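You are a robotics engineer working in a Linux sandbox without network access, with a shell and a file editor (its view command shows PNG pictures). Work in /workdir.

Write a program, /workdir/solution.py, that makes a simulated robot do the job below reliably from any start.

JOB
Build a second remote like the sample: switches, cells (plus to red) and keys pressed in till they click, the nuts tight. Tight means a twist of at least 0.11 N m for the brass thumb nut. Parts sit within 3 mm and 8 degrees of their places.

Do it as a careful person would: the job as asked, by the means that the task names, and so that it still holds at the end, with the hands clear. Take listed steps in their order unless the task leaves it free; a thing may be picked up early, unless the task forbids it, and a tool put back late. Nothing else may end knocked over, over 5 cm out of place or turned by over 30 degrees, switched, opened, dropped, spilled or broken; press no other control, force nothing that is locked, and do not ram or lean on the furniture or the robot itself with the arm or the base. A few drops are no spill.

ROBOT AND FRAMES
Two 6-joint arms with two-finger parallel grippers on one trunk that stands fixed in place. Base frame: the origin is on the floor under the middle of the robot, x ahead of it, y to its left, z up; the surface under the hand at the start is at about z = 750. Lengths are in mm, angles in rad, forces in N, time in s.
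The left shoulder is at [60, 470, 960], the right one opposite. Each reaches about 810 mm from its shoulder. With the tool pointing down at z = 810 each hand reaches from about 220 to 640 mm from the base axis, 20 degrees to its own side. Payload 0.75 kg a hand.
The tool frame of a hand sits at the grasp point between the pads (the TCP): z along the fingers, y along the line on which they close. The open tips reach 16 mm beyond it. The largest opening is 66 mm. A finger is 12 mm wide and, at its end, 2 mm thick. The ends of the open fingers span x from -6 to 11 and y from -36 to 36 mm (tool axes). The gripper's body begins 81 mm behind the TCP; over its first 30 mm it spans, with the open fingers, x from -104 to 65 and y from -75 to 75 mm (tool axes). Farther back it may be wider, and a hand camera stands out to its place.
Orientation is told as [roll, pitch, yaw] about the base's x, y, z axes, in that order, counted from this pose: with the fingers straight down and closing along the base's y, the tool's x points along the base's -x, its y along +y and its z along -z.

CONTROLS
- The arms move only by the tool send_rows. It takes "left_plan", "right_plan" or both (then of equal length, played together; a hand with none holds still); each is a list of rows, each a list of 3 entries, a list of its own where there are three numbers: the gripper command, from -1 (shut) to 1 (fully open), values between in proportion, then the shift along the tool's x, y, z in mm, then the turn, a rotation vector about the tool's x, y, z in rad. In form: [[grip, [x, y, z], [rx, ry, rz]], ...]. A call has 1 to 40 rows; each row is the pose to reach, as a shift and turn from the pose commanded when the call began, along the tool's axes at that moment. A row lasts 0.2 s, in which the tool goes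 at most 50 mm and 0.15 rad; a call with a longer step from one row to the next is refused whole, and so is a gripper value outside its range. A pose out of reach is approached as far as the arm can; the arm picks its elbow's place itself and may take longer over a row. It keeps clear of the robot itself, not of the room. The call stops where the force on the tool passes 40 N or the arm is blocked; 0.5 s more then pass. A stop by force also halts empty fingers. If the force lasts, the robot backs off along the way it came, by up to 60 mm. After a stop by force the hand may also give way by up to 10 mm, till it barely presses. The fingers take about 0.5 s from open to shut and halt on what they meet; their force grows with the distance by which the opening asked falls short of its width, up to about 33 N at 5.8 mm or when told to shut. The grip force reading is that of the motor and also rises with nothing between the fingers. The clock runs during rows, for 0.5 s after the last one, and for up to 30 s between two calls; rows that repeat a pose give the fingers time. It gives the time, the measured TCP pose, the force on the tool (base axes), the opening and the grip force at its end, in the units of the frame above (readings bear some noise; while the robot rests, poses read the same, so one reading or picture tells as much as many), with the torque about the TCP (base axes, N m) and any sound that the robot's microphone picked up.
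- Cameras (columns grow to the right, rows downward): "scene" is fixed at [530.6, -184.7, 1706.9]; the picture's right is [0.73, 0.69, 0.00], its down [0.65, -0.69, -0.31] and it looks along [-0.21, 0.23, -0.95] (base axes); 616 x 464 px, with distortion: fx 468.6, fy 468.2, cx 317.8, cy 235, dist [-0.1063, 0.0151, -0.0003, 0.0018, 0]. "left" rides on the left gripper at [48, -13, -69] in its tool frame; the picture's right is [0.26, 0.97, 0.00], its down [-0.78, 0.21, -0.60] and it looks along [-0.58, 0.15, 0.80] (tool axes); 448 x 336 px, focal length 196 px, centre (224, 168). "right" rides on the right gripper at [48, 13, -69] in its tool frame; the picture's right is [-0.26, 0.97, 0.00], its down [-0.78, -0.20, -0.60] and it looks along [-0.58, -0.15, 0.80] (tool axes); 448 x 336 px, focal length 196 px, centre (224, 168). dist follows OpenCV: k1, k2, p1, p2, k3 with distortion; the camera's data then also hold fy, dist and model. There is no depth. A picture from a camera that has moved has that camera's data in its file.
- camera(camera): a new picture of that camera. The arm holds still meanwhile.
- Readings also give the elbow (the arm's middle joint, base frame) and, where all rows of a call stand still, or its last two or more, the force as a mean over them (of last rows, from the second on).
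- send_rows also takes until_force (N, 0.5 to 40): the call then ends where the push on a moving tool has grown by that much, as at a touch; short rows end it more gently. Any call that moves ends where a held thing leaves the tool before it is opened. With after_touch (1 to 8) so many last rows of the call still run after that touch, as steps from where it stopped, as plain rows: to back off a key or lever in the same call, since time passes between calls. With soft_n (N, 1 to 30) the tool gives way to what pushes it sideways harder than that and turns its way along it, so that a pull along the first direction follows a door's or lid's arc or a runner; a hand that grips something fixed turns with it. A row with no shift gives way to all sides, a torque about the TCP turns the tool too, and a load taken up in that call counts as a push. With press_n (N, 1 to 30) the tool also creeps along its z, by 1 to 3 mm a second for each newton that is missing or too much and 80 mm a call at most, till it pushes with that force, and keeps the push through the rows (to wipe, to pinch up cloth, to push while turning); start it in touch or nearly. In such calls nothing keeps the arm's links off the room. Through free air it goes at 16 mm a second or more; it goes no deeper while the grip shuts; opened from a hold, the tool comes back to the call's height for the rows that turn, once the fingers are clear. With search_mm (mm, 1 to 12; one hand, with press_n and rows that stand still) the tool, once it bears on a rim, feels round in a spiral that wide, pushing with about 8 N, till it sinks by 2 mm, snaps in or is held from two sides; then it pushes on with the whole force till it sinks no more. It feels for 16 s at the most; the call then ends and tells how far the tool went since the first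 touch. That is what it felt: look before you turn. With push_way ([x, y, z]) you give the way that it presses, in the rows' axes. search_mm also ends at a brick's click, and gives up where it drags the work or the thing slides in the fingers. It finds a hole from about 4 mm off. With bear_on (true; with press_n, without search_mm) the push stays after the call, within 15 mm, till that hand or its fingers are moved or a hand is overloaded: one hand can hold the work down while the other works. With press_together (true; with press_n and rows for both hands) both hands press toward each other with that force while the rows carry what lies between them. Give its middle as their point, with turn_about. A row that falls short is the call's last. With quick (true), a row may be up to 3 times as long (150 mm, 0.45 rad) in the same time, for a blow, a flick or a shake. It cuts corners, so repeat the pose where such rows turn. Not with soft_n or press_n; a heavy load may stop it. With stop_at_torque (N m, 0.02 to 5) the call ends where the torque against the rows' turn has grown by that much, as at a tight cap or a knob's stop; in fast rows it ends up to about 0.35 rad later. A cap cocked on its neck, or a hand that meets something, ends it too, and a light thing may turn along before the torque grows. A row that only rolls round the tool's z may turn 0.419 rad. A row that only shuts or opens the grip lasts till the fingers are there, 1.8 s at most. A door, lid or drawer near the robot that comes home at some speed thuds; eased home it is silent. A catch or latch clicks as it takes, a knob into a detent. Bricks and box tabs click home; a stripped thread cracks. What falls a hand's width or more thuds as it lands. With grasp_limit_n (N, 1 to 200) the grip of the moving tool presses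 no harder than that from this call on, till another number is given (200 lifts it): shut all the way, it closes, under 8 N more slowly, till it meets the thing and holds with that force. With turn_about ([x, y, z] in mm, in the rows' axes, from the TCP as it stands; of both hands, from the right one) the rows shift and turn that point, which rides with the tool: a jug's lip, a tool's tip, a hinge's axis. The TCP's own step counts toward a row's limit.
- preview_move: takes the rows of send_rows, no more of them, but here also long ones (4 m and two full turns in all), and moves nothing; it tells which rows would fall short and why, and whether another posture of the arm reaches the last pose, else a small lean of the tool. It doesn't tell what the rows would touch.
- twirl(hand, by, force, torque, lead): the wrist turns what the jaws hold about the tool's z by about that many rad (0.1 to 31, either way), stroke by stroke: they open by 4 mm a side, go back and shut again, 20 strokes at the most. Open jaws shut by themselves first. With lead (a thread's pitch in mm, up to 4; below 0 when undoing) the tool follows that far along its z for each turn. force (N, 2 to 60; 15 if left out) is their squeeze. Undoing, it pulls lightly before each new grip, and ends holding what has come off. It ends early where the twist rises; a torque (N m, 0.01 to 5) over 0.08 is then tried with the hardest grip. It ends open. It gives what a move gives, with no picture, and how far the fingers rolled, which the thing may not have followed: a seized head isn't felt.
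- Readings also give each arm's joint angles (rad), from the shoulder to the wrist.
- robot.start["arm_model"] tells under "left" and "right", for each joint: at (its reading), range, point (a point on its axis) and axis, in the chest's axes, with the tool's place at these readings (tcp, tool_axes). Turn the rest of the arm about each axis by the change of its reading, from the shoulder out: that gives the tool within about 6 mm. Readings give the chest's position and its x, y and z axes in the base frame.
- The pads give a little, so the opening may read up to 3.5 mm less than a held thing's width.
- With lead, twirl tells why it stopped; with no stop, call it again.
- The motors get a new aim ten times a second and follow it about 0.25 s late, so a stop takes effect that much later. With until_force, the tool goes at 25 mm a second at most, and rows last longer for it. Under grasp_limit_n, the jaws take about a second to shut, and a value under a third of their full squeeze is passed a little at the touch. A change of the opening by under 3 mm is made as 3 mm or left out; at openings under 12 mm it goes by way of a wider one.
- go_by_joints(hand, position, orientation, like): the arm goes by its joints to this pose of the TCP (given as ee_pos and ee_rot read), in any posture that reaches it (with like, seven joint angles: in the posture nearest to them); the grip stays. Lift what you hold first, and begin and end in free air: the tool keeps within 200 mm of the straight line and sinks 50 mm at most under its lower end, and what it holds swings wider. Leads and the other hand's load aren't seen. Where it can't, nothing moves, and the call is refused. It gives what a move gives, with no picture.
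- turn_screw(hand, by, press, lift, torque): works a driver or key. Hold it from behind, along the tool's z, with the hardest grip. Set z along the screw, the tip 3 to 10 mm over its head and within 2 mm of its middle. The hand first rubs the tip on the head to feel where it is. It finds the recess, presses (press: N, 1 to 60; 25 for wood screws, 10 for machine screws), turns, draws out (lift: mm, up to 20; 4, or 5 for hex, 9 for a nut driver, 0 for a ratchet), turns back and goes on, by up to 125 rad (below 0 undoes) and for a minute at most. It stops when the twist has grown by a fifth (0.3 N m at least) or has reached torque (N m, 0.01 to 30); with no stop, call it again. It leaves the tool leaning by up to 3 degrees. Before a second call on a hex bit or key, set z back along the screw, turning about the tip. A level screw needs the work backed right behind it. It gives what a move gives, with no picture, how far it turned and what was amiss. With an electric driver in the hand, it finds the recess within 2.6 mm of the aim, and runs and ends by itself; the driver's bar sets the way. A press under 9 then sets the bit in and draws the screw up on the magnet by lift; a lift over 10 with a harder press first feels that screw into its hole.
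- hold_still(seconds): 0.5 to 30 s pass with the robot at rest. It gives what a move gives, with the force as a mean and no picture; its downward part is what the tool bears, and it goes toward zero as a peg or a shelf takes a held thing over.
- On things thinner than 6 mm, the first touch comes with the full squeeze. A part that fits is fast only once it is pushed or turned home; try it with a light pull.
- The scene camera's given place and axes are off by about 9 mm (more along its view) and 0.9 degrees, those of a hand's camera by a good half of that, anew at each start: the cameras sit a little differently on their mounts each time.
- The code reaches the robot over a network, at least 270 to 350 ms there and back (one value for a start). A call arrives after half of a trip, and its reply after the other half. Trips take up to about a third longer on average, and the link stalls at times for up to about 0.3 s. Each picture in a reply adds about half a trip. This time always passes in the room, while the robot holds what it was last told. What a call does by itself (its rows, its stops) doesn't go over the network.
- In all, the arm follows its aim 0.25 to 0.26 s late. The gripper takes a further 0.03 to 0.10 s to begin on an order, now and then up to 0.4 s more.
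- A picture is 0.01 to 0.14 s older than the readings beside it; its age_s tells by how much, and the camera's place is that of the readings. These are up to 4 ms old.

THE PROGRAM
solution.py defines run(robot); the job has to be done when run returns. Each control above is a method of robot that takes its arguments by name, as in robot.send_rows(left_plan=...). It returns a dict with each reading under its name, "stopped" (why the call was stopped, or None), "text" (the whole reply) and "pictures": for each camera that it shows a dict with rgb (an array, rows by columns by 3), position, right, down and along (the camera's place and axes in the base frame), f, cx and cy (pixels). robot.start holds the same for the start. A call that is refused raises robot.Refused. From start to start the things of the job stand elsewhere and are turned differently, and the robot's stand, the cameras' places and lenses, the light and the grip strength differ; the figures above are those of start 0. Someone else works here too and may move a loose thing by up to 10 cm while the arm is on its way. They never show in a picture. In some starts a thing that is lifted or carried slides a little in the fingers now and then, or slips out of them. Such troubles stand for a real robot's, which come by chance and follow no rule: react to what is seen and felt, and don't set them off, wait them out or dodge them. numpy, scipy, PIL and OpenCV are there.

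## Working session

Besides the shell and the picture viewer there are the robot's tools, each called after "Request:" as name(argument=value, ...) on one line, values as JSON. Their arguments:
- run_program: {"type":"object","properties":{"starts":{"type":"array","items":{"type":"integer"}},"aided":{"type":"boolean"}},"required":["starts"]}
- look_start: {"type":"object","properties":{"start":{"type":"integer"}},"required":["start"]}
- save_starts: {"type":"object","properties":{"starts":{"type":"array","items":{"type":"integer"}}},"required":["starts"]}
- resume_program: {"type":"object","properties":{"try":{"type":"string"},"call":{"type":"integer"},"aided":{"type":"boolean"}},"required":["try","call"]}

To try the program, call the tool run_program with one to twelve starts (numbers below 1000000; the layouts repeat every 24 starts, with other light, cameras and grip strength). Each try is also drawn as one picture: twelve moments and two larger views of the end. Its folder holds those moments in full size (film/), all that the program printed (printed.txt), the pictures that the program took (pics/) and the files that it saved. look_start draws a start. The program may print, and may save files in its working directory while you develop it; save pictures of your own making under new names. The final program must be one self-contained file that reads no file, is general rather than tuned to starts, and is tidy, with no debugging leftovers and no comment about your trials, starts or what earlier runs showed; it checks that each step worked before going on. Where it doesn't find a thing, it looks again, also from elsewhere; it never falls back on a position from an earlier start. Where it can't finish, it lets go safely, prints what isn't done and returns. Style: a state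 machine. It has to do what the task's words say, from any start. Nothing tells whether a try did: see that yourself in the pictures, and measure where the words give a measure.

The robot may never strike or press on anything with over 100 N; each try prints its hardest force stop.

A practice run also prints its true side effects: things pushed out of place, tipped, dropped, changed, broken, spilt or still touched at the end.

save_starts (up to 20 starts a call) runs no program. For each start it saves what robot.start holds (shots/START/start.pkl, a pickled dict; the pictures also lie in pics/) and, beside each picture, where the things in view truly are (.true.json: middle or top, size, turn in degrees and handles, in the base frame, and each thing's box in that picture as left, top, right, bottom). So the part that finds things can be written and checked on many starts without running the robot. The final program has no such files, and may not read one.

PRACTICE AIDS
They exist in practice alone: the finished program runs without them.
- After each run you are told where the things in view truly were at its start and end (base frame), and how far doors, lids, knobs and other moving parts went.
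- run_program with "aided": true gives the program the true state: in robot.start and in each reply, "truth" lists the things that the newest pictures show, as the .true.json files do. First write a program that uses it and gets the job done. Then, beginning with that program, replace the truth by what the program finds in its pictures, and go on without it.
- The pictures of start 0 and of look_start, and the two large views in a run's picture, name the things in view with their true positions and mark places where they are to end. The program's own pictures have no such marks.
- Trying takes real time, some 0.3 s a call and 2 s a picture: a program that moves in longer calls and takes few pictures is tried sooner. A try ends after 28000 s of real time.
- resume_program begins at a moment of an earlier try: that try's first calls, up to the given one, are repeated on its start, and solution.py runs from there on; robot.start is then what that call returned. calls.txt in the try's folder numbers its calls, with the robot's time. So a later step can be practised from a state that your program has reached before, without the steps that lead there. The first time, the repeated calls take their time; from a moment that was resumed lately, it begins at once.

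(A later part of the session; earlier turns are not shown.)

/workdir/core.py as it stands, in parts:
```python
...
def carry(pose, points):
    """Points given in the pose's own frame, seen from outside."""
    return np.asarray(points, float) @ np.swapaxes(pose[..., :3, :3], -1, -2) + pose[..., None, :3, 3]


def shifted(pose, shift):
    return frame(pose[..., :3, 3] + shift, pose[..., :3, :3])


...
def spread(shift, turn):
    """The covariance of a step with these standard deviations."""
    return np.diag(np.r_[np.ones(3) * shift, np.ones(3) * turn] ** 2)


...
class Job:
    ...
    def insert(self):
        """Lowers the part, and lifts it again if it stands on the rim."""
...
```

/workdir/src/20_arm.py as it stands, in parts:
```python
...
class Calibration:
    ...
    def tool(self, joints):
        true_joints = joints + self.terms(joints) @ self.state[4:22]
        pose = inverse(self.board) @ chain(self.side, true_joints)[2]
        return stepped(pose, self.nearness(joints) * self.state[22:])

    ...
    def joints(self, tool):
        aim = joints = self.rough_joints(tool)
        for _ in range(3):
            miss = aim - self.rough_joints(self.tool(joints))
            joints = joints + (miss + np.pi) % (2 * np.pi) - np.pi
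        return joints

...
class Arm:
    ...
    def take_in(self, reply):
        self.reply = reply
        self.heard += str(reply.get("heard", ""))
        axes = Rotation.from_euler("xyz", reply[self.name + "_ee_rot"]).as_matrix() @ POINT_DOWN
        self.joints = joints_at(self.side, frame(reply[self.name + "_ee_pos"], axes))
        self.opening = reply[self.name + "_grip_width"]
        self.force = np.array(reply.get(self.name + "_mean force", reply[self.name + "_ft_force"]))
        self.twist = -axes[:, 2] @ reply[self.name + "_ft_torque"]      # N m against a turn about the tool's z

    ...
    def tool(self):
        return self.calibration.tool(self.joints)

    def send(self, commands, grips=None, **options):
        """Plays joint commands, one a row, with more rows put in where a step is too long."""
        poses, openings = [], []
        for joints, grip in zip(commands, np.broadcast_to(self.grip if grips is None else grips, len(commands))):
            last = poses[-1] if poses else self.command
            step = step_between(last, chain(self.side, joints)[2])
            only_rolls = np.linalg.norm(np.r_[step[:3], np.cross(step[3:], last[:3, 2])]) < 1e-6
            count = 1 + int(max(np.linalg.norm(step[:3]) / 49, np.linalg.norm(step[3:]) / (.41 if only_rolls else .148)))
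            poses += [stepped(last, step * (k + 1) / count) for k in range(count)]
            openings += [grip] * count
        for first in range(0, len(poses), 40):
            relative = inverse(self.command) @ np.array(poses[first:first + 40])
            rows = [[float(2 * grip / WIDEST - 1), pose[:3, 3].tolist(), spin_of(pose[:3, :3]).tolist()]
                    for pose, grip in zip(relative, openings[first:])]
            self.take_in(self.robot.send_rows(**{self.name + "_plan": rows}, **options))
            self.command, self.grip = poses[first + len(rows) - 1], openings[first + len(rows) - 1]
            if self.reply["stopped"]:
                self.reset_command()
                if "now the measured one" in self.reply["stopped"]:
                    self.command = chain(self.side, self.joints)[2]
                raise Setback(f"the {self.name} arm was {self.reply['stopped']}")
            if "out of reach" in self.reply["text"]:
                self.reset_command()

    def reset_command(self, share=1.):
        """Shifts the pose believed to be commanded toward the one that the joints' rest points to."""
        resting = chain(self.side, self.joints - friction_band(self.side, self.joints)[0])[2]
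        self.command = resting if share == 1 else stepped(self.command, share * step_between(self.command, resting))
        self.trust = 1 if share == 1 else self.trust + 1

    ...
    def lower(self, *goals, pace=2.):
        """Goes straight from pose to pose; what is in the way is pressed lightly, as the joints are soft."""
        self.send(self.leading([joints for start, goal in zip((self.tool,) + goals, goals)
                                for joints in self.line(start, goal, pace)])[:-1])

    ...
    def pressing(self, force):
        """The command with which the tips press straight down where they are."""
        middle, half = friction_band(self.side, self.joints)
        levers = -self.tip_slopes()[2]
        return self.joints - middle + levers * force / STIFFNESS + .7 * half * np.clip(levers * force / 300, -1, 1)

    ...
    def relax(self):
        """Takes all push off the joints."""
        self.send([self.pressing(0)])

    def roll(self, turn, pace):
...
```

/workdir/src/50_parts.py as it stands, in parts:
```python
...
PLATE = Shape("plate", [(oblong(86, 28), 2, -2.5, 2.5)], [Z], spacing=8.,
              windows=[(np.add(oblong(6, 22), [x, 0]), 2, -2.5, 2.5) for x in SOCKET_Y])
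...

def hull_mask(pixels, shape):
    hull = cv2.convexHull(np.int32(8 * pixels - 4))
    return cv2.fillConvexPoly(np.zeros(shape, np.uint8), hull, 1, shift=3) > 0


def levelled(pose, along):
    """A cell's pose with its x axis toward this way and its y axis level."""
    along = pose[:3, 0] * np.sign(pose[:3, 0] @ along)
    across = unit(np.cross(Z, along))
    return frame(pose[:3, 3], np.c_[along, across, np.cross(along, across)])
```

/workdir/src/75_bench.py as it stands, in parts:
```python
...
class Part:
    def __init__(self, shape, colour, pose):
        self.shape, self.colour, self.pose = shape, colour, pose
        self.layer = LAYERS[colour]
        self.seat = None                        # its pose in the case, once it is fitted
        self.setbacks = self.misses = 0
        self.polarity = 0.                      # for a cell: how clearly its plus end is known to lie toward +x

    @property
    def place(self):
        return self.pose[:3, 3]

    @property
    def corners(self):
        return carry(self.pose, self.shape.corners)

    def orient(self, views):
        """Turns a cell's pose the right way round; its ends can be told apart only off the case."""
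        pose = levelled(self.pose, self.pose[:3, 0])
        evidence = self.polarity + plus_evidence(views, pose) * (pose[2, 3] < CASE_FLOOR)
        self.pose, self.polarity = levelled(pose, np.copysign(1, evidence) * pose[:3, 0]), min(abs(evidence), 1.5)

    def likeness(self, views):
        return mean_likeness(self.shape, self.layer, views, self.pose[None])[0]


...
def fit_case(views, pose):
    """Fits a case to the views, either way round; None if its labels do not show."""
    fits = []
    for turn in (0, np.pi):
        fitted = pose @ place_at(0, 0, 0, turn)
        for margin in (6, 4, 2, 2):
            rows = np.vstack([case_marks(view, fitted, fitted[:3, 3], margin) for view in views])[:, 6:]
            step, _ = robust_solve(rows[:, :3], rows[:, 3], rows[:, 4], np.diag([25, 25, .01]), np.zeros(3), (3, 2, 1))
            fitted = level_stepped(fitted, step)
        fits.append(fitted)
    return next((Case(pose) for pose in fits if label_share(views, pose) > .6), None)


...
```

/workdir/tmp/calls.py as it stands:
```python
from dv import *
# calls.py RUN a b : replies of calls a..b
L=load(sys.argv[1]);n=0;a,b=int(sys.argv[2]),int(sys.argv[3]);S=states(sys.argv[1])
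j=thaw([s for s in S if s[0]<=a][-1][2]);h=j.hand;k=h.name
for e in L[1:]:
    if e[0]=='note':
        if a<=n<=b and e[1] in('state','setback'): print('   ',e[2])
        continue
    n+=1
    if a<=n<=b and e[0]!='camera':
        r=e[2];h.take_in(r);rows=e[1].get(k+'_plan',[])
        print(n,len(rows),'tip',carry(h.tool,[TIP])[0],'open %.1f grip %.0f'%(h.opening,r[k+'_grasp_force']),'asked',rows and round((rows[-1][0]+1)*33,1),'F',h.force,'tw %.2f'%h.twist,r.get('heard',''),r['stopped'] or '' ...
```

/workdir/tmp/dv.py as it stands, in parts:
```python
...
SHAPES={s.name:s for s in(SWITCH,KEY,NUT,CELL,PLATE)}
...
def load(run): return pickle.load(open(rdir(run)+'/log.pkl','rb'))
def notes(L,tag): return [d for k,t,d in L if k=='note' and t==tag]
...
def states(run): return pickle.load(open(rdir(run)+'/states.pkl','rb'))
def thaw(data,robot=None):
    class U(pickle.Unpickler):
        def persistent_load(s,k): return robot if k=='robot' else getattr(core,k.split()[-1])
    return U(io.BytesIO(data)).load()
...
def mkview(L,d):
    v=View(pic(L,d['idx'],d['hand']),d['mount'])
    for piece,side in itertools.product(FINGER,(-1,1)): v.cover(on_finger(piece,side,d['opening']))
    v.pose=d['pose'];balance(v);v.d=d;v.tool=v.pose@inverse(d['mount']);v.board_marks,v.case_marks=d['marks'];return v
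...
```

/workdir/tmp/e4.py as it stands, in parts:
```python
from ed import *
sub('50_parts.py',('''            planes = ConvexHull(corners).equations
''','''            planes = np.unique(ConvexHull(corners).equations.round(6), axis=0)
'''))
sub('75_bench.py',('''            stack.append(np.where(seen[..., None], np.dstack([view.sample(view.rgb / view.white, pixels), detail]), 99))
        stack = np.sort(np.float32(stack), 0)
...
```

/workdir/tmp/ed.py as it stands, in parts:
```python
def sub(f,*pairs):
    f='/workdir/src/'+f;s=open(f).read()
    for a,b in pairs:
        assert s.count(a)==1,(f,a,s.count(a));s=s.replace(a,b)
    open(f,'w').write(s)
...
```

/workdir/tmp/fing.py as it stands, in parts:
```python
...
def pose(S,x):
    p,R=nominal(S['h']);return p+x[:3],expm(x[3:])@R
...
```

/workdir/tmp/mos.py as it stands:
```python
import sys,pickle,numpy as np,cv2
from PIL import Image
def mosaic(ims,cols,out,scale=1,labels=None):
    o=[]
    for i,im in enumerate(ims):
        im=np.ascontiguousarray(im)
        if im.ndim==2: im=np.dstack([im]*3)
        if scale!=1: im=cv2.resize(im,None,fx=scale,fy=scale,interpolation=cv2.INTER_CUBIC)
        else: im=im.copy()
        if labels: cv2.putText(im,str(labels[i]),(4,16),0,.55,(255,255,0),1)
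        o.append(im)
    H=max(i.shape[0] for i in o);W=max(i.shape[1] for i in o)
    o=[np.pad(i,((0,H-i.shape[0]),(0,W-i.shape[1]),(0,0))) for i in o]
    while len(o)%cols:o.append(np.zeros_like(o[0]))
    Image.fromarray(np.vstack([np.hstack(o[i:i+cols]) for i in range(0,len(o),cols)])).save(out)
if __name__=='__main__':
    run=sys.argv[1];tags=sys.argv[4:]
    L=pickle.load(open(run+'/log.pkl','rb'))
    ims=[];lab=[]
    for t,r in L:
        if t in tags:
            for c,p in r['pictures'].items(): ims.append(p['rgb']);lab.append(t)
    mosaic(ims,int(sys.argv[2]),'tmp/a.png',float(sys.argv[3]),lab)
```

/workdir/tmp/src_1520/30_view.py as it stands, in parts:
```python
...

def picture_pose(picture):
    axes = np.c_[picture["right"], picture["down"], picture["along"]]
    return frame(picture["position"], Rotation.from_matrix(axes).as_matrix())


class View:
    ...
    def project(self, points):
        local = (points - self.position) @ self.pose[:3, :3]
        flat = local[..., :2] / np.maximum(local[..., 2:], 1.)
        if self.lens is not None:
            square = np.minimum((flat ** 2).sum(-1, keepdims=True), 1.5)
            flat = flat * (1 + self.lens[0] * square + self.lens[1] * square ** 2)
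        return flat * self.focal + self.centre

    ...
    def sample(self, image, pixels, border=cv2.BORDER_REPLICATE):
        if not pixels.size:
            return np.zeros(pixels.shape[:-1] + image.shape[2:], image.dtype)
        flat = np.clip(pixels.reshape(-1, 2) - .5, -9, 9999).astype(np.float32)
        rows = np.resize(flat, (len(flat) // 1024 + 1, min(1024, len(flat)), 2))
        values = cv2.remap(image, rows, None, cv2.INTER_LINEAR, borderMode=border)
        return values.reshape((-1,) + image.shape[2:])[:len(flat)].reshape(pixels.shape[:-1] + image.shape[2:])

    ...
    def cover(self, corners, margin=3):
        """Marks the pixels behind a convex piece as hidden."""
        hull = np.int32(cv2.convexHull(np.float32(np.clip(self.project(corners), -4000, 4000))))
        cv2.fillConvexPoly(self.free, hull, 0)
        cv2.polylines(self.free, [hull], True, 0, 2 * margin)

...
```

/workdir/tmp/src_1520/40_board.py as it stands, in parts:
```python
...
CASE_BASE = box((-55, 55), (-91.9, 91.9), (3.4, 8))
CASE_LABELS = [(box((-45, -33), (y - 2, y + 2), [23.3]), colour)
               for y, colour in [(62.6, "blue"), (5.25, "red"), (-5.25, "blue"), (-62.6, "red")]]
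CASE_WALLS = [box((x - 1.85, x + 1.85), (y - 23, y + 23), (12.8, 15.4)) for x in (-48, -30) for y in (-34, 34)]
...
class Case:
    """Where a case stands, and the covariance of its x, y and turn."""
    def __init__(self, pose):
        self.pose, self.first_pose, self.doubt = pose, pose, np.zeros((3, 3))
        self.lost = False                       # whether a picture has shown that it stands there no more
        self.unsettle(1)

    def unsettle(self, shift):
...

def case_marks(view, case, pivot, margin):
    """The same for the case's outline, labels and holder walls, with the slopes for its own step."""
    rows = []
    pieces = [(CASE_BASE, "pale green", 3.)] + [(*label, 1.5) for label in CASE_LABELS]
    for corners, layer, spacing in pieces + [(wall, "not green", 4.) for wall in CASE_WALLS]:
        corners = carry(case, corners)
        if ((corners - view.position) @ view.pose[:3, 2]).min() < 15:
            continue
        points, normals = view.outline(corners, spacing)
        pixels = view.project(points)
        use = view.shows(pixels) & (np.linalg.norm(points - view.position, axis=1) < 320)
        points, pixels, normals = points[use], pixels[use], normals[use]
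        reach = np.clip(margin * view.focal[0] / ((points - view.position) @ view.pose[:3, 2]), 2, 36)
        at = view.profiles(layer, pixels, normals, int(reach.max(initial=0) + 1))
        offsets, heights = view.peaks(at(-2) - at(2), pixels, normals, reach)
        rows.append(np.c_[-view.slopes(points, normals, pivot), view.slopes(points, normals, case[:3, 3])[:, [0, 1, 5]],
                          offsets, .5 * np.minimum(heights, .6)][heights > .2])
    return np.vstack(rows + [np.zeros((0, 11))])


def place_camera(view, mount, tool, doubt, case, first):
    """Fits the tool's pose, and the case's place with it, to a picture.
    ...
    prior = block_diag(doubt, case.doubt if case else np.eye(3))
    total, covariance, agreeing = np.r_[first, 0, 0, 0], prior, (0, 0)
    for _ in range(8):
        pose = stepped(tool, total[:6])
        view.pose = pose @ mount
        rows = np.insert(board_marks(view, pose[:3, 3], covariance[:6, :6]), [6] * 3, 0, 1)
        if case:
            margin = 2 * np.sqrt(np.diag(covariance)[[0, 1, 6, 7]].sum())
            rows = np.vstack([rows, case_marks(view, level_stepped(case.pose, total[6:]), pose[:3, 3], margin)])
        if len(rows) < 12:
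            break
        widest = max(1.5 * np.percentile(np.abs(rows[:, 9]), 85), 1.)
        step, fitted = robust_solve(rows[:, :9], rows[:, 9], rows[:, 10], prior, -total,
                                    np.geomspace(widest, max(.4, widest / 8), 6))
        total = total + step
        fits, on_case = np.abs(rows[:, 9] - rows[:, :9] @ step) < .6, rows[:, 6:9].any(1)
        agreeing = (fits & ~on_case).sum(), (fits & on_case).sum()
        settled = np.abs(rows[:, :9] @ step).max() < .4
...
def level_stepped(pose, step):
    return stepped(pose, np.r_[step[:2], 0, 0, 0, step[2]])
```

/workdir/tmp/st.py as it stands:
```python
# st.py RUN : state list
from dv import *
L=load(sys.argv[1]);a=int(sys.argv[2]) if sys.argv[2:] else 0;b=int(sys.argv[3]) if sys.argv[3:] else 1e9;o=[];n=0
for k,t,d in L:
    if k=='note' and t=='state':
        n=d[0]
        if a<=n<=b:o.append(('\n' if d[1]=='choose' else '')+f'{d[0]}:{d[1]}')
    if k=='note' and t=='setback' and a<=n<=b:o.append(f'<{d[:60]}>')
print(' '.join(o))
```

View /workdir/tmp/a.png

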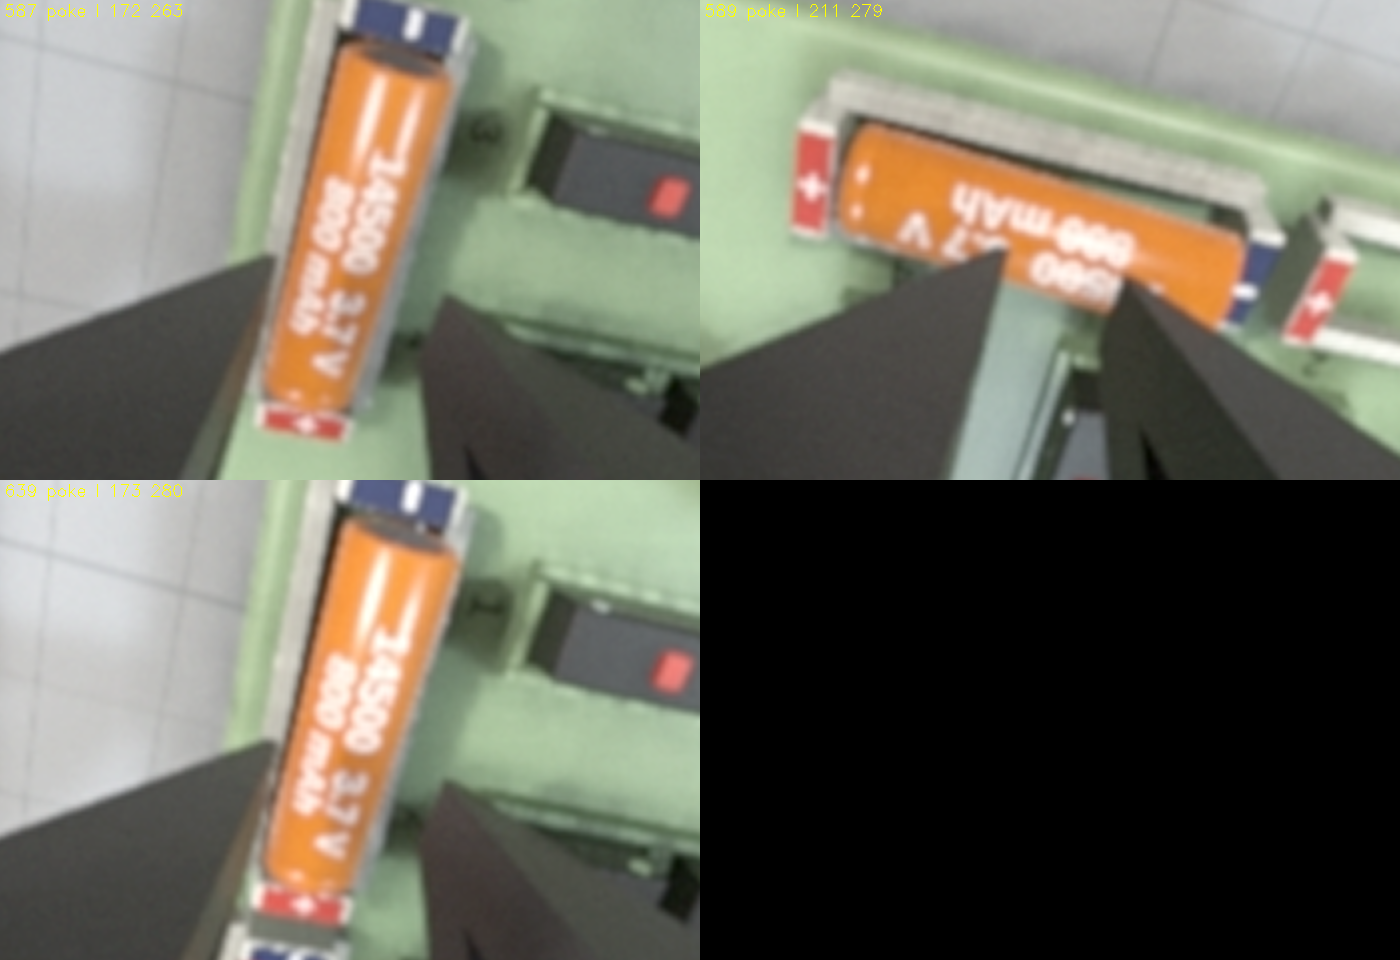

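```bash
cd /workdir/tmp; cat > h37.py <<'E'
from dv import *
R=[]
for run in sorted(glob.glob(f'/workdir/runs/{sys.argv[1]}*')):
    run=run.split('/')[-1];L=load(run);n=0;last={};st=''
    print(run,Counter(t[1] for t in notes(L,'state') if t[1] in('draw_case_near','check_case','swing_back','tighten')))
    for e in L[1:]:
        if e[0]=='note':
            if e[1]=='state': st=e[2][1]
            continue
        n+=1
        if e[0]=='send_rows':
            k='left' if 'left_plan' in e[1] else 'right';g=(e[1][k+'_plan'][-1][0]+1)*33
            if last.get(k,66)<.1 and g>1: R.append((run[9:],n,st,round(g,1),e[2][k+'_grip_width'],e[2][k+'_grasp_force']))
            last[k]=g
print(len(R),np.percentile([r[5] for r in R],[50,90,99]),np.percentile([r[4]-r[3] for r in R],[1,10,50,90,99]))
for r in R:
    if r[5]>1 or abs(r[4]-r[3])>.6: print(r)
E
python3 h37.py 023; cat ed.py; cat ../build.py
```

```text
023_start102 Counter({'swing_back': 12, 'tighten': 2, 'check_case': 1})
023_start105 Counter({'swing_back': 12, 'tighten': 2, 'check_case': 1})
023_start106 Counter()
023_start108 Counter({'swing_back': 12, 'tighten': 2, 'check_case': 1})
023_start112 Counter({'swing_back': 12, 'tighten': 2, 'check_case': 1})
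023_start113 Counter({'swing_back': 12, 'tighten': 2, 'check_case': 1})
023_start116 Counter()
023_start99 Counter({'swing_back': 12, 'tighten': 2, 'check_case': 1})
339 [0.1  0.1  0.32] [-0.6 -0.5 -0.2  0.2  0.5]
('106', 433, 'release', 14.5, 15.2, 0.2)
('106', 548, 'release', 14.5, 15.6, 8.7)
def sub(f,*pairs):
    f='/workdir/src/'+f;s=open(f).read()
    for a,b in pairs:
        assert s.count(a)==1,(f,a,s.count(a));s=s.replace(a,b)
    open(f,'w').write(s)
def between(f,a,b,new):
    f='/workdir/src/'+f;s=open(f).read();assert s.count(a)==1,(a,s.count(a));i=s.index(a);j=s.index(b,i) if b else len(s)
    open(f,'w').write(s[:i]+new+s[j:])
import glob,sys
parts=sorted(glob.glob('/workdir/src/[0-9]*.py'))
extra=[a for a in sys.argv[1:] if a.endswith('.py')]
src=''.join(open(p).read() for p in parts)
open('/workdir/core.py','w').write(src)
if extra or 'final' in sys.argv:
    open('/workdir/solution.py','w').write(src+''.join('\n\n'+open(e).read() for e in extra))
```

```bash
cd /workdir; python3 tmp/st.py 023_start106 500 552; python3 tmp/calls.py 023_start106 526 551; python3 - <<'E'
import sys;sys.path.insert(0,'tmp')
from dv import *
L=load('023_start106');n=0
for e in L[1:]:
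    if e[0]=='note':continue
    n+=1
    if 529<=n<=534 and e[0]=='send_rows': print(n,e[2]['left_joint angles'],np.round(e[1]['left_plan'][-1][1],1),np.round(e[1]['left_plan'][-1][2],3),e[2]['text'][:150].replace('\n','|'))
E
```

```text
500:press 501:release 504:record 
504:choose 504:inspect 508:take 510:take 518:put_down 525:inspect 529:take 535:bring 537:aim 544:insert 546:press 546:release 549:record 
549:choose <choose: the left arm was stopped in row 7 (left hand): the h> 550:recover 550:survey
526 10 tip [-15.63 136.97  48.42] open 66.0 grip 0 asked 66.0 F [-0.7  0.7 -1. ] tw -0.05  
528 15 tip [ -7.9  144.47  51.63] open 66.0 grip 0 asked 66.0 F [ 2.2 -1.3  0.5] tw 0.03  
    (529, 'take')
530 29 tip [ -5.77 136.85  28.41] open 18.6 grip 0 asked 19.0 F [-0.6  0.7 -0.1] tw 0.02  
532 5 tip [ -5.29 137.56  15.33] open 18.6 grip 0 asked 19.0 F [-1.2  1.1  0.4] tw -0.02  
533 6 tip [ -5.38 138.15   8.83] open 18.6 grip 0 asked 19.0 F [-3.5  3.3 -0.2] tw -0.02  
534 3 tip [ -4.2  137.74   8.65] open 9.0 grip 32 asked 0.0 F [ 2.05 -1.25  1.  ] tw -0.00  
535 7 tip [ -3.82 137.14  29.94] open 9.0 grip 32 asked 0.0 F [ 1.5 -1.7 -1.1] tw -0.02  
    (535, 'bring')
536 28 tip [ 34.94 -46.5   60.64] open 9.0 grip 32 asked 0.0 F [ 4.5 -5.1 -0.2] tw 0.04  
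    (537, 'aim')
538 9 tip [ 37.67 -45.4   28.93] open 9.0 grip 32 asked 0.0 F [ 4.5 -4.7  0.2] tw -0.03  
540 4 tip [ 35.87 -46.5   29.14] open 9.0 grip 32 asked 0.0 F [-4.   3.2 -1.3] tw -0.00  
541 4 tip [ 37.32 -46.52  28.85] open 9.0 grip 32 asked 0.0 F [ 1.  -2.5  0.2] tw -0.01  
542 4 tip [ 36.1  -45.5   24.06] open 9.0 grip 32 asked 0.0 F [ 5.5 -6.   2.2] tw 0.01  
543 4 tip [ 37.43 -46.57  31.72] open 9.0 grip 32 asked 0.0 F [-3.9  4.4 -0.3] tw 0.03  
544 4 tip [ 36.26 -45.68  26.65] open 9.0 grip 32 asked 0.0 F [ 4.  -3.8  0.7] tw 0.03  
    (544, 'insert')
545 6 tip [ 37.11 -45.39  19.88] open 9.0 grip 32 asked 0.0 F [-3.78  4.42  0.93] tw 0.01  
546 3 tip [ 37.16 -45.7   17.99] open 9.0 grip 32 asked 0.0 F [-0.01 -0.16  3.54] tw 0.00 snap 
    (546, 'press')
    (546, 'release')
547 1 tip [ 36.93 -45.48  18.09] open 9.0 grip 32 asked 0.0 F [-2.4  2.1 -1.2] tw 0.03  
548 2 tip [ 37.04 -45.41  16.38] open 15.6 grip 9 asked 14.5 F [ 3.12 -3.44  1.69] tw 0.00  
549 8 tip [ 36.75 -45.17  36.27] open 15.6 grip 9 asked 14.5 F [ 4.  -4.  -2.1] tw -0.03  
    (549, 'record')
    (549, 'choose')
550 40 tip [53.61 -2.27 76.21] open 14.6 grip 0 asked 14.5 F [ 0.7 -0.1  0.4] tw 0.02  stopped in row 7 (left hand): the held thing left the tool; the commanded pose is now the measured one
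    choose: the left arm was stopped in row 7 (left hand): the held thing left the tool; the commanded pose is now the measured one
    (550, 'recover')
    (550, 'survey')
551 30 tip [-97.6  369.19 333.02] open 14.6 grip 0 asked 14.5 F [-0.3 -0.5 -0.4] tw -0.00  
530 [0.567, 0.724, 0.0, 1.36, -0.091, 1.183, -0.206] [20.2 -1.8 24.6] [-0.25  0.04  2.8 ] t: 1213.9|left_ee_pos: [473.5, 226.3, 800.0]|left_ee_rot: [0.052, 0.141, -0.808]|left_ft_force: [-0.6, 0.7, -0.1]|left_ft_torque: [-0.1, -0.09, 0.01]|
532 [0.567, 0.752, 0.0, 1.361, -0.096, 1.161, -0.192] [-1.1 -0.4 13. ] [-0.01  0.01 -0.01] t: 1216.3|left_ee_pos: [473.9, 226.9, 786.8]|left_ee_rot: [0.056, 0.145, -0.8]|left_ft_force: [-1.2, 1.1, 0.4]|left_ft_torque: [-0.11, -0.13, -0.03]|l
533 [0.567, 0.766, 0.0, 1.36, -0.099, 1.152, -0.19] [-1.  -0.4  6.8] [-0. -0.  0.] t: 1218.5|left_ee_pos: [473.8, 227.4, 780.2]|left_ee_rot: [0.058, 0.15, -0.799]|left_ft_force: [-3.5, 3.3, -0.2]|left_ft_torque: [-0.1, -0.07, -0.02]|
534 [0.569, 0.766, 0.0, 1.358, -0.105, 1.148, -0.185] [-0.  0. -0.] [-0. -0. -0.] t: 1220.2|left_ee_pos: [474.9, 226.9, 780.1]|left_ee_rot: [0.063, 0.147, -0.798]|left_ft_force: [3.5, -1.8, 2.1]|left_mean force: [2.05, -1.25, 1.0]|l
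```

```bash
cd /workdir; python3 tmp/st.py 023_start106 | grep -n poke | head -3; python3 - <<'E'
import sys;sys.path.insert(0,'tmp')
from dv import *
S=states('023_start106');i=next(i for i,s in enumerate(S) if s[1]=='poke');a=S[i-3][0];b=S[i][0]
import os;os.system(f'python3 tmp/calls.py 023_start106 {a} {b}')
L=load('023_start106');n=0
for e in L[1:]:
    if e[0]=='note':continue
    n+=1
    if a<n<=b and e[0]=='send_rows':
        k='left' if 'left_plan' in e[1] else 'right';print(n,e[2][k+'_joint angles'],np.round(e[1][k+'_plan'][-1][1],1),np.round(e[1][k+'_plan'][-1][2],3),[l for l in e[2]['text'].split('\n') if 'reach' in l or 'short' in l])
E
```

```text
4:186:choose 186:inspect 190:take 197:put_down 204:inspect 208:take 215:put_down 222:inspect 226:take 233:bring 235:aim 240:insert 243:aim 246:insert 248:press 252:release 255:poke 263:record 
8:370:choose 370:inspect 374:take 380:put_down 387:inspect 391:take 397:put_down 404:inspect 408:take 416:bring 418:aim 425:insert 427:press 431:release 434:poke 446:record 
12:566:choose 566:inspect 571:take 578:put_down 585:inspect 590:take 599:bring 601:aim 607:tilt_in 608:release 611:poke <poke: the cell does not click in> 623:recover 625:inspect 633:take 640:bring 642:aim 647:tilt_in 648:release 651:poke <poke: the cell does not click in> 664:recover 666:inspect 674:take 681:bring <bring: the case is not where it was> 683:recover 685:survey 747:bring 749:aim 752:tilt_in 753:release 756:poke <poke: the cell does not click in> 771:recover 773:inspect 777:take 785:bring 787:aim 792:tilt_in 793:release 796:poke 805:record 
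246 4 tip [ 6.75 19.79 28.16] open 9.0 grip 32 asked 0.0 F [-2.7  1.6 -1.5] tw -0.01  
    (246, 'insert')
247 6 tip [ 7.03 20.21 21.68] open 9.0 grip 32 asked 0.0 F [-0.21 -0.23  7.46] tw -0.02  
248 4 tip [ 7.19 20.12 21.65] open 9.0 grip 32 asked 0.0 F [-2.63  1.88  8.44] tw 0.01  
    (248, 'press')
249 2 tip [ 7.39 20.02 21.35] open 9.0 grip 32 asked 0.0 F [ 3.9 -3.9 12.5] tw 0.02  
250 2 tip [ 7.3  20.08 21.25] open 9.0 grip 32 asked 0.0 F [ 3.8 -3.6 15.5] tw 0.06  
251 2 tip [ 7.12 20.42 20.84] open 9.0 grip 32 asked 0.0 F [ 6.6 -4.7 20.3] tw 0.10  
252 2 tip [ 6.55 21.1  20.04] open 9.0 grip 32 asked 0.0 F [ 7.1 -7.7 21.6] tw 0.08  
    (252, 'release')
253 2 tip [ 6.44 21.42 20.44] open 9.0 grip 32 asked 0.0 F [-0.8  0.5  1.6] tw -0.02  
254 2 tip [ 6.63 21.21 20.74] open 14.0 grip 0 asked 14.5 F [-0.65  0.14 -0.21] tw -0.04  
255 8 tip [ 6.83 20.57 45.99] open 14.0 grip 0 asked 14.5 F [ 1.4 -1.2 -0.1] tw 0.02  
    (255, 'poke')
247 [0.766, 0.763, 0.0, 1.307, -0.208, 0.887, 0.859] [ 9.4  3.9 19.7] [-0.02  0.02  0.01] []
248 [0.766, 0.763, 0.0, 1.307, -0.209, 0.887, 0.859] [0.  0.3 1.8] [-0. -0. -0.] []
249 [0.766, 0.763, 0.0, 1.309, -0.208, 0.883, 0.859] [6.4 4.3 4.2] [-0.02  0.02  0.  ] []
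250 [0.764, 0.763, 0.0, 1.311, -0.206, 0.881, 0.855] [5.  2.8 7. ] [-0.01  0.01  0.  ] []
251 [0.764, 0.761, 0.0, 1.316, -0.206, 0.876, 0.857] [5.2 3.  6.7] [-0.01  0.01  0.  ] []
252 [0.763, 0.759, 0.0, 1.321, -0.204, 0.871, 0.857] [4.3 2.7 5.7] [-0.01  0.01 -0.  ] []
253 [0.763, 0.757, 0.0, 1.323, -0.206, 0.873, 0.857] [-26.  -13.9 -39.5] [ 0.07 -0.08 -0.01] []
254 [0.763, 0.757, 0.0, 1.321, -0.206, 0.873, 0.857] [0. 0. 0.] [-0.  0.  0.] []
255 [0.763, 0.714, 0.0, 1.309, -0.195, 0.923, 0.843] [ -6.8  -0.2 -24. ] [-0. -0.  0.] []
```

```bash
cd /workdir; python3 tmp/calls.py 023_start106 425 446; python3 - <<'E'
import sys;sys.path.insert(0,'tmp')
from dv import *
L=load('023_start106');n=0
for e in L[1:]:
    if e[0]=='note':continue
    n+=1
    if 425<n<=434 and e[0]=='send_rows':
        k='left' if 'left_plan' in e[1] else 'right';print(n,e[2][k+'_joint angles'],np.round(e[1][k+'_plan'][-1][1],1),np.round(e[1][k+'_plan'][-1][2],3),[l for l in e[2]['text'].split('\n') if 'reach' in l or 'short' in l])
E
```

```text
425 4 tip [ 39.38 -12.03  25.6 ] open 9.0 grip 32 asked 0.0 F [-3.9  3.3 -0.1] tw 0.02  
    (425, 'insert')
426 5 tip [ 40.06 -12.55  21.78] open 9.0 grip 32 asked 0.0 F [ 3.91 -2.44 13.12] tw -0.03  
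427 4 tip [ 40.27 -12.67  21.78] open 9.0 grip 32 asked 0.0 F [ 4.04 -2.92 14.31] tw -0.02  
    (427, 'press')
428 2 tip [ 39.8  -12.32  21.71] open 9.0 grip 32 asked 0.0 F [-3.8  4.   9.2] tw 0.04  
429 2 tip [ 39.83 -12.21  21.59] open 9.0 grip 32 asked 0.0 F [ 9.8 -7.2 17.2] tw 0.01  
430 2 tip [ 39.32 -12.11  21.49] open 9.0 grip 32 asked 0.0 F [ 6.2 -5.1 20.6] tw 0.01  
431 2 tip [ 39.42 -11.55  20.19] open 9.0 grip 32 asked 0.0 F [ 11.  -10.1  23.1] tw 0.02  
    (431, 'release')
432 2 tip [ 41.85 -13.58  29.27] open 9.0 grip 32 asked 0.0 F [-6.6  5.5 -0.5] tw -0.02  
433 2 tip [ 42.15 -13.75  28.38] open 15.2 grip 0 asked 14.5 F [ 0.28 -0.49  0.8 ] tw -0.03  
434 8 tip [ 42.69 -14.42  54.78] open 15.0 grip 0 asked 14.5 F [ 1.7 -1.5  0. ] tw 0.02  
    (434, 'poke')
436 19 tip [ 38.88 -12.19  39.28] open 12.0 grip 0 asked 13.0 F [-4.   4.  -1.6] tw -0.02  
438 5 tip [ 39.01 -12.78  30.7 ] open 12.0 grip 0 asked 13.0 F [-4.3  3.5  0. ] tw 0.00  
439 5 tip [ 39.65 -14.56  26.93] open 12.0 grip 0 asked 13.0 F [ 3.34 -4.18  9.81] tw 0.03  
440 2 tip [ 39.65 -14.56  26.73] open 12.0 grip 0 asked 13.0 F [ 2.9 -1.5 12.4] tw 0.03  
441 2 tip [ 39.65 -14.52  26.52] open 12.0 grip 1 asked 13.0 F [ 7.8 -6.6 18.6] tw 0.02  
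442 2 tip [ 39.49 -14.34  26.39] open 12.0 grip 0 asked 13.0 F [10.2 -9.3 23.4] tw -0.06  
443 2 tip [ 39.22 -14.08  26.26] open 12.0 grip 0 asked 13.0 F [ 8.1 -6.6 26.2] tw -0.05  
444 2 tip [ 38.53 -13.9   25.96] open 12.0 grip 0 asked 13.0 F [ 9.2 -7.4 30.1] tw -0.07  
445 2 tip [ 37.83 -13.79  27.35] open 12.0 grip 0 asked 13.0 F [-4.   3.3  0.8] tw 0.02  
446 8 tip [ 38.2  -14.34  52.16] open 12.0 grip 0 asked 13.0 F [ 0.1 -1.9 -1.6] tw -0.01  
    (446, 'record')
    (446, 'choose')
    (446, 'inspect')
426 [0.714, 1.145, 0.0, 0.543, 0.0, 1.457, -2.412] [-4.2 -2.6 22.7] [ 0.02 -0.02 -0.  ] []
427 [0.714, 1.143, 0.0, 0.546, 0.0, 1.454, -2.414] [ 0.7 -0.8  2.1] [-0. -0.  0.] []
428 [0.712, 1.141, 0.0, 0.55, 0.002, 1.454, -2.414] [-3.3 -3.   5.3] [ 0.01 -0.02 -0.  ] []
429 [0.712, 1.14, 0.0, 0.557, 0.003, 1.45, -2.412] [-3.  -2.7  8.7] [ 0.01 -0.02 -0.  ] []
430 [0.712, 1.136, 0.0, 0.562, 0.003, 1.447, -2.412] [-2.6 -2.4  8.7] [ 0.01 -0.01 -0.  ] []
431 [0.71, 1.133, 0.0, 0.576, 0.003, 1.436, -2.412] [-2.5 -2.   7. ] [ 0.01 -0.01 -0.  ] []
432 [0.712, 1.127, 0.0, 0.553, 0.003, 1.45, -2.412] [ 12.3  10.5 -49. ] [-0.07  0.08 -0.  ] []
433 [0.71, 1.129, 0.0, 0.552, 0.007, 1.449, -2.414] [ 0.  0. -0.] [-0.  0.  0.] []
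434 [0.71, 1.11, 0.0, 0.503, 0.007, 1.513, -2.407] [  2.5   2.3 -32.5] [-0.01  0.01 -0.  ] []
```

```bash
cd /workdir; python3 tmp/h30.py 023 switch | head -30; python3 tmp/h30.py 023 key | head -40; python3 tmp/h30.py 022 key | head
```

```text
106 248 l lean 0.20 w10 h 2.4 F8 | 2.1/12 2.0/16 1.6/20 0.8/22 rel 1.2/2 1.5/-0 POKE 26.5/7* -> record 
106 427 l lean 0.07 w10 h 3.1 F14 | 3.1/9 2.9/17 2.8/21 1.5/23 rel 10.6/-0 9.7/1 POKE 26.9/10 26.7/12 26.5/19 26.4/23 26.3/26 26.0/30 -> record NOSNAP
112 509 l lean 0.19 w10 h 0.8 F6 | 0.4/14 0.3/13 -0.4/17 -0.5/24 rel 0.7/-0 1.4/-0 POKE 30.6/9 26.0/16* -> record 
112 796 l lean 0.01 w16 h 1.9 F11 | 1.6/17 1.6/17 1.4/24 1.3/28 rel 1.8/6 1.9/1 POKE 49.2/14 49.1/17 49.1/20 48.9/25 48.7/32 49.4/8 -> recover NOSNAP
112 842 l lean 0.00 w16 h 2.0 F7 | 1.5/13 1.3/14 1.1/18 0.8/23 rel 1.7/3 1.9/-0 POKE 49.3/9 49.2/15 49.1/17 49.0/23 48.9/28 48.8/32 -> recover NOSNAP
99 670 l lean 0.00 w16 h 1.3 F13 | 1.4/16 1.5/17 1.5/22 1.5/26 rel 1.4/3 0.1/-1 POKE 46.9/14 46.9/15 47.1/19 47.1/24 47.1/28 47.0/36 -> recover NOSNAP
99 714 l lean 0.01 w16 h 0.5 F9 | 0.5/13 0.6/16 0.4/19 0.4/25 rel 0.8/-0 1.4/-0 POKE 47.2/10 47.3/10 47.2/16 47.2/21 47.3/26 47.2/30 -> recover NOSNAP
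99 756 l lean 0.01 w16 h 0.3 F5 | -0.5/9 -0.5/16 -0.6/22 -0.6/26 rel -0.9/4 -0.7/-0 POKE 47.5/9 47.4/11 47.4/18 47.5/22 47.1/28 47.0/34 -> recover NOSNAP
99 796 l lean 0.01 w16 h 0.5 F4 | -0.5/8 -0.6/17 -0.6/21 -0.6/25 rel -0.7/1 -0.5/-0 POKE 47.3/13 47.3/12 47.3/16 47.4/21 47.0/26 46.9/31 -> recover NOSNAP
99 835 l lean 0.02 w16 h -0.6 F-2 | -1.4/9 -1.4/15 -1.5/23 -1.5/26 rel -1.6/4 -1.4/-0 POKE 47.0/16 47.1/15 47.1/17 47.1/22 47.1/28 47.0/34 -> recover NOSNAP
```

```bash
cd /workdir; cp -r src tmp/src_023; cd tmp; cat > e1.py <<'E'
from ed import *
sub('20_arm.py',
('''        self.opening = reply[self.name + "_grip_width"]
''','''        self.opening, self.squeeze = reply[self.name + "_grip_width"], reply[self.name + "_grasp_force"]
'''),
('''    def send(self, commands, grips=None, **options):''','''    @property
    def clicked(self):
        """Whether the part that it took last has clicked in, and has not been pulled out again."""
        return self.heard.rfind("snap") > self.heard.rfind("pop")

    def send(self, commands, grips=None, **options):'''),
('''        """Takes all push off the joints."""
        self.send([self.pressing(0)])
''','''        """Takes all push off the joints, and brings the tool back down if it springs up."""
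        pressed = self.tool
        self.send([self.pressing(0)])
        if self.tool[2, 3] > pressed[2, 3] + 4:
            self.reset_command()
            self.lower(shifted(pressed, 2 * Z))
'''))
sub('40_board.py',
('''        self.lost = False                       # whether a picture has shown that it stands there no more
''','''        self.lost = False                       # whether a picture has shown that it stands there no more
        self.solids = [CASE_BASE]               # its pale green pieces; the plate joins them
'''),
('''def case_marks(view, case, pivot, margin):''','''def case_marks(view, case, solids, pivot, margin):'''),
('''    pieces = [(CASE_BASE, "pale green", 3.)] + [(*label, 1.5) for label in CASE_LABELS]
    for corners, layer, spacing in pieces + [(wall, "not green", 4.) for wall in CASE_WALLS]:
        corners = carry(case, corners)
''','''    pieces = [(solid, "pale green", 3.) for solid in solids] + [(*label, 1.5) for label in CASE_LABELS]
    for piece, layer, spacing in pieces + [(wall, "not green", 4.) for wall in CASE_WALLS]:
        corners = carry(case, piece)
'''),
('''        points, pixels, normals = points[use], pixels[use], normals[use]
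''','''        for other in solids:
            if layer == "pale green" and other is not piece:
                use &= view.sample(np.uint8(hull_mask(view.project(carry(case, other)), view.free.shape)), pixels) == 0
        points, pixels, normals = points[use], pixels[use], normals[use]
'''),
('''            rows = np.vstack([rows, case_marks(view, level_stepped(case.pose, total[6:]), pose[:3, 3], margin)])
''','''            stand = level_stepped(case.pose, total[6:])
            rows = np.vstack([rows, case_marks(view, stand, case.solids, pose[:3, 3], margin)])
'''))
sub('75_bench.py',('case_marks(view, fitted, fitted[:3, 3], margin)','case_marks(view, fitted, [CASE_BASE], fitted[:3, 3], margin)'))
s=open('/workdir/src/50_parts.py').read();i=s.index('def hull_mask');j=s.index('def levelled');hm=s[i:j]
sub('50_parts.py',(hm,''))
sub('30_view.py',('def picture_pose(picture):',hm+'def picture_pose(picture):'))
E
python3 e1.py; cd ..; python3 build.py; cat > tmp/h38.py <<'E'
from dv import *
# replay of the case tracker after the plate is on
for run in sys.argv[1:]:
    L=load(run);S=states(run);a=next(s[0] for s in S if s[1]=='check_plate');j=thaw(S[-1][2]);plate=carry(next(p for p in j.bench.parts if p.shape is PLATE).seat,PLATE.corners)
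    out=[]
    for d in notes(L,'look'):
        if d['n']>a and d['case'] is not None and d['marks'][1]>10:
            v=mkview(L,d)
            if d['held'] is not None: v.cover(carry(v.tool@d['held'],SHAPES[d['part'][0]].corners),6)
            r=[]
            for solids,sig in (([CASE_BASE],2),([CASE_BASE,plate],2),([CASE_BASE,plate],7)):
                c=Case(d['cb']);c.solids=solids;c.doubt=np.diag([sig,sig,sig/100])**2
                st,cov,ag=place_camera(v,d['mount'],v.tool,spread(.4,.002),c,np.zeros(6));r.append((st[6:]*[1,1,100],ag[1],np.sqrt(np.diag(cov)[6:8])))
            out.append((d['n'],d['tag'],r))
    print(run,len(out))
    for n,t,r in out:
        if max(np.abs(r[0][0]-r[1][0]).max(),np.abs(r[2][0]-r[1][0]).max())>1: print(n,t,*[f'{x[0].round(1)} {x[1]} |' for x in r])
E
python3 tmp/h38.py 023_start112 023_start99 023_start105
```

```text
023_start112 64
701 inspect [ 0.2 -0.4  0.2] 16 | [ 0.2 -0.4  0.2] 16 | [ 1.  -1.  -1.4] 19 |
714 aim [ 2.4  0.3 -0. ] 84 | [-0.   0.9  1.6] 30 | [-7.5  1.2 -0.4] 78 |
725 aim [ 0.1 -0.  -0.1] 43 | [-0.  -0.1 -0.2] 46 | [-7.1 -0.   0.1] 89 |
733 aim [-0.  -0.4 -0.6] 84 | [-0.  -0.7 -0.8] 29 | [-10.2  -0.9  -0.9] 80 |
738 aim [-0.3 -0.1 -0.3] 83 | [-0.1 -0.5 -0.6] 30 | [-9.8 -0.6 -0.5] 77 |
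746 aim [ 1.4 -0.1 -0.1] 82 | [-0.   0.3  1. ] 37 | [-9.8  0.3  0.8] 80 |
752 aim [ 0.2 -0.3 -0.1] 82 | [-0.1 -0.2  0.1] 37 | [-10.   -0.1  -0.3] 96 |
762 aim [ 2.1 -0.8 -0.2] 76 | [-0.  -0.9 -0.7] 36 | [-8.6 -0.8 -0.5] 90 |
788 bring [ 0. -0.  0.] 15 | [-0.  -0.4 -0.8] 34 | [ 4.5 -0.4 -0.9] 52 |
790 aim [-0.1 -0.1 -0. ] 17 | [-0.  -0.3 -0.6] 34 | [ 4.6 -0.3 -0.6] 57 |
804 poke [-0.   2.6  0.1] 36 | [-0.  -1.1 -1.5] 32 | [-10.1  -1.2  -0.6] 78 |
806 poke [ 0.7 -3.3 -0.5] 72 | [ 0.7 -3.3 -0.4] 73 | [-10.1  -3.2  -0.5] 163 |
817 inspect [ 0.5 -0.2  1.3] 59 | [ 0.5 -0.2  1.4] 63 | [-10.9  -0.4  -0.1] 194 |
819 inspect [ 0.2  0.  -1.3] 59 | [ 0.2  0.  -1.3] 58 | [-10.7   0.1  -1.3] 146 |
821 take [-0.1  0.4  0.3] 59 | [-0.4 -0.7 -1.6] 33 | [-11.   -0.8  -0.5] 88 |
829 aim [-0.1 -1.   0.4] 14 | [-0.  -1.9 -1.6] 34 | [ 4.5 -2.  -1.8] 50 |
836 aim [-0.1 -0.3  0. ] 15 | [-0.  -0.8 -1.6] 32 | [ 4.8 -1.  -1.8] 48 |
850 poke [ 0.  -0.2 -0.1] 13 | [0.  0.1 0.5] 33 | [-11.7   0.4  -0.6] 81 |
852 poke [-0.5  0.4  0.2] 21 | [-0.5  0.4  0.2] 21 | [-11.6  -4.8  -1.3] 160 |
966 aim [ 0.2 -0.4 -0.2] 166 | [ 0.1 -0.1  0. ] 120 | [-0.4  0.6  1.8] 106 |
998 inspect [-0.3  0.4 -0.2] 18 | [-0.1  0.5 -0. ] 21 | [-0.   0.3 -1.4] 21 |
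1003 take [ 0.  -1.1  0.2] 27 | [ 0.1 -1.1  0.2] 36 | [ 2.3  0.1 -2.3] 36 |
1026 inspect [-0.1  1.1 -0.3] 72 | [-0.1 -0.2 -0.3] 66 | [-0.1 -0.2 -0.3] 66 |
1298 bring [ 0.6 -2.4  1.7] 40 | [ 0.6 -2.5  1.8] 40 | [ 3.2 -3.1  5.7] 119 |
023_start99 85
619 inspect [-0.3 -0.1  0.7] 53 | [-0.3 -0.1  0.7] 53 | [-3.4  0.5  2.3] 59 |
1277 inspect [-0.  -0.6  0.1] 19 | [-0.  -0.6  0.2] 19 | [ 3.  -2.   4.4] 30 |
023_start105 39
1117 put_down [-0.8 -1.2 -0.2] 22 | [-1.1 -1.1  0.1] 22 | [-2.5 -0.5  2.3] 28 |
```

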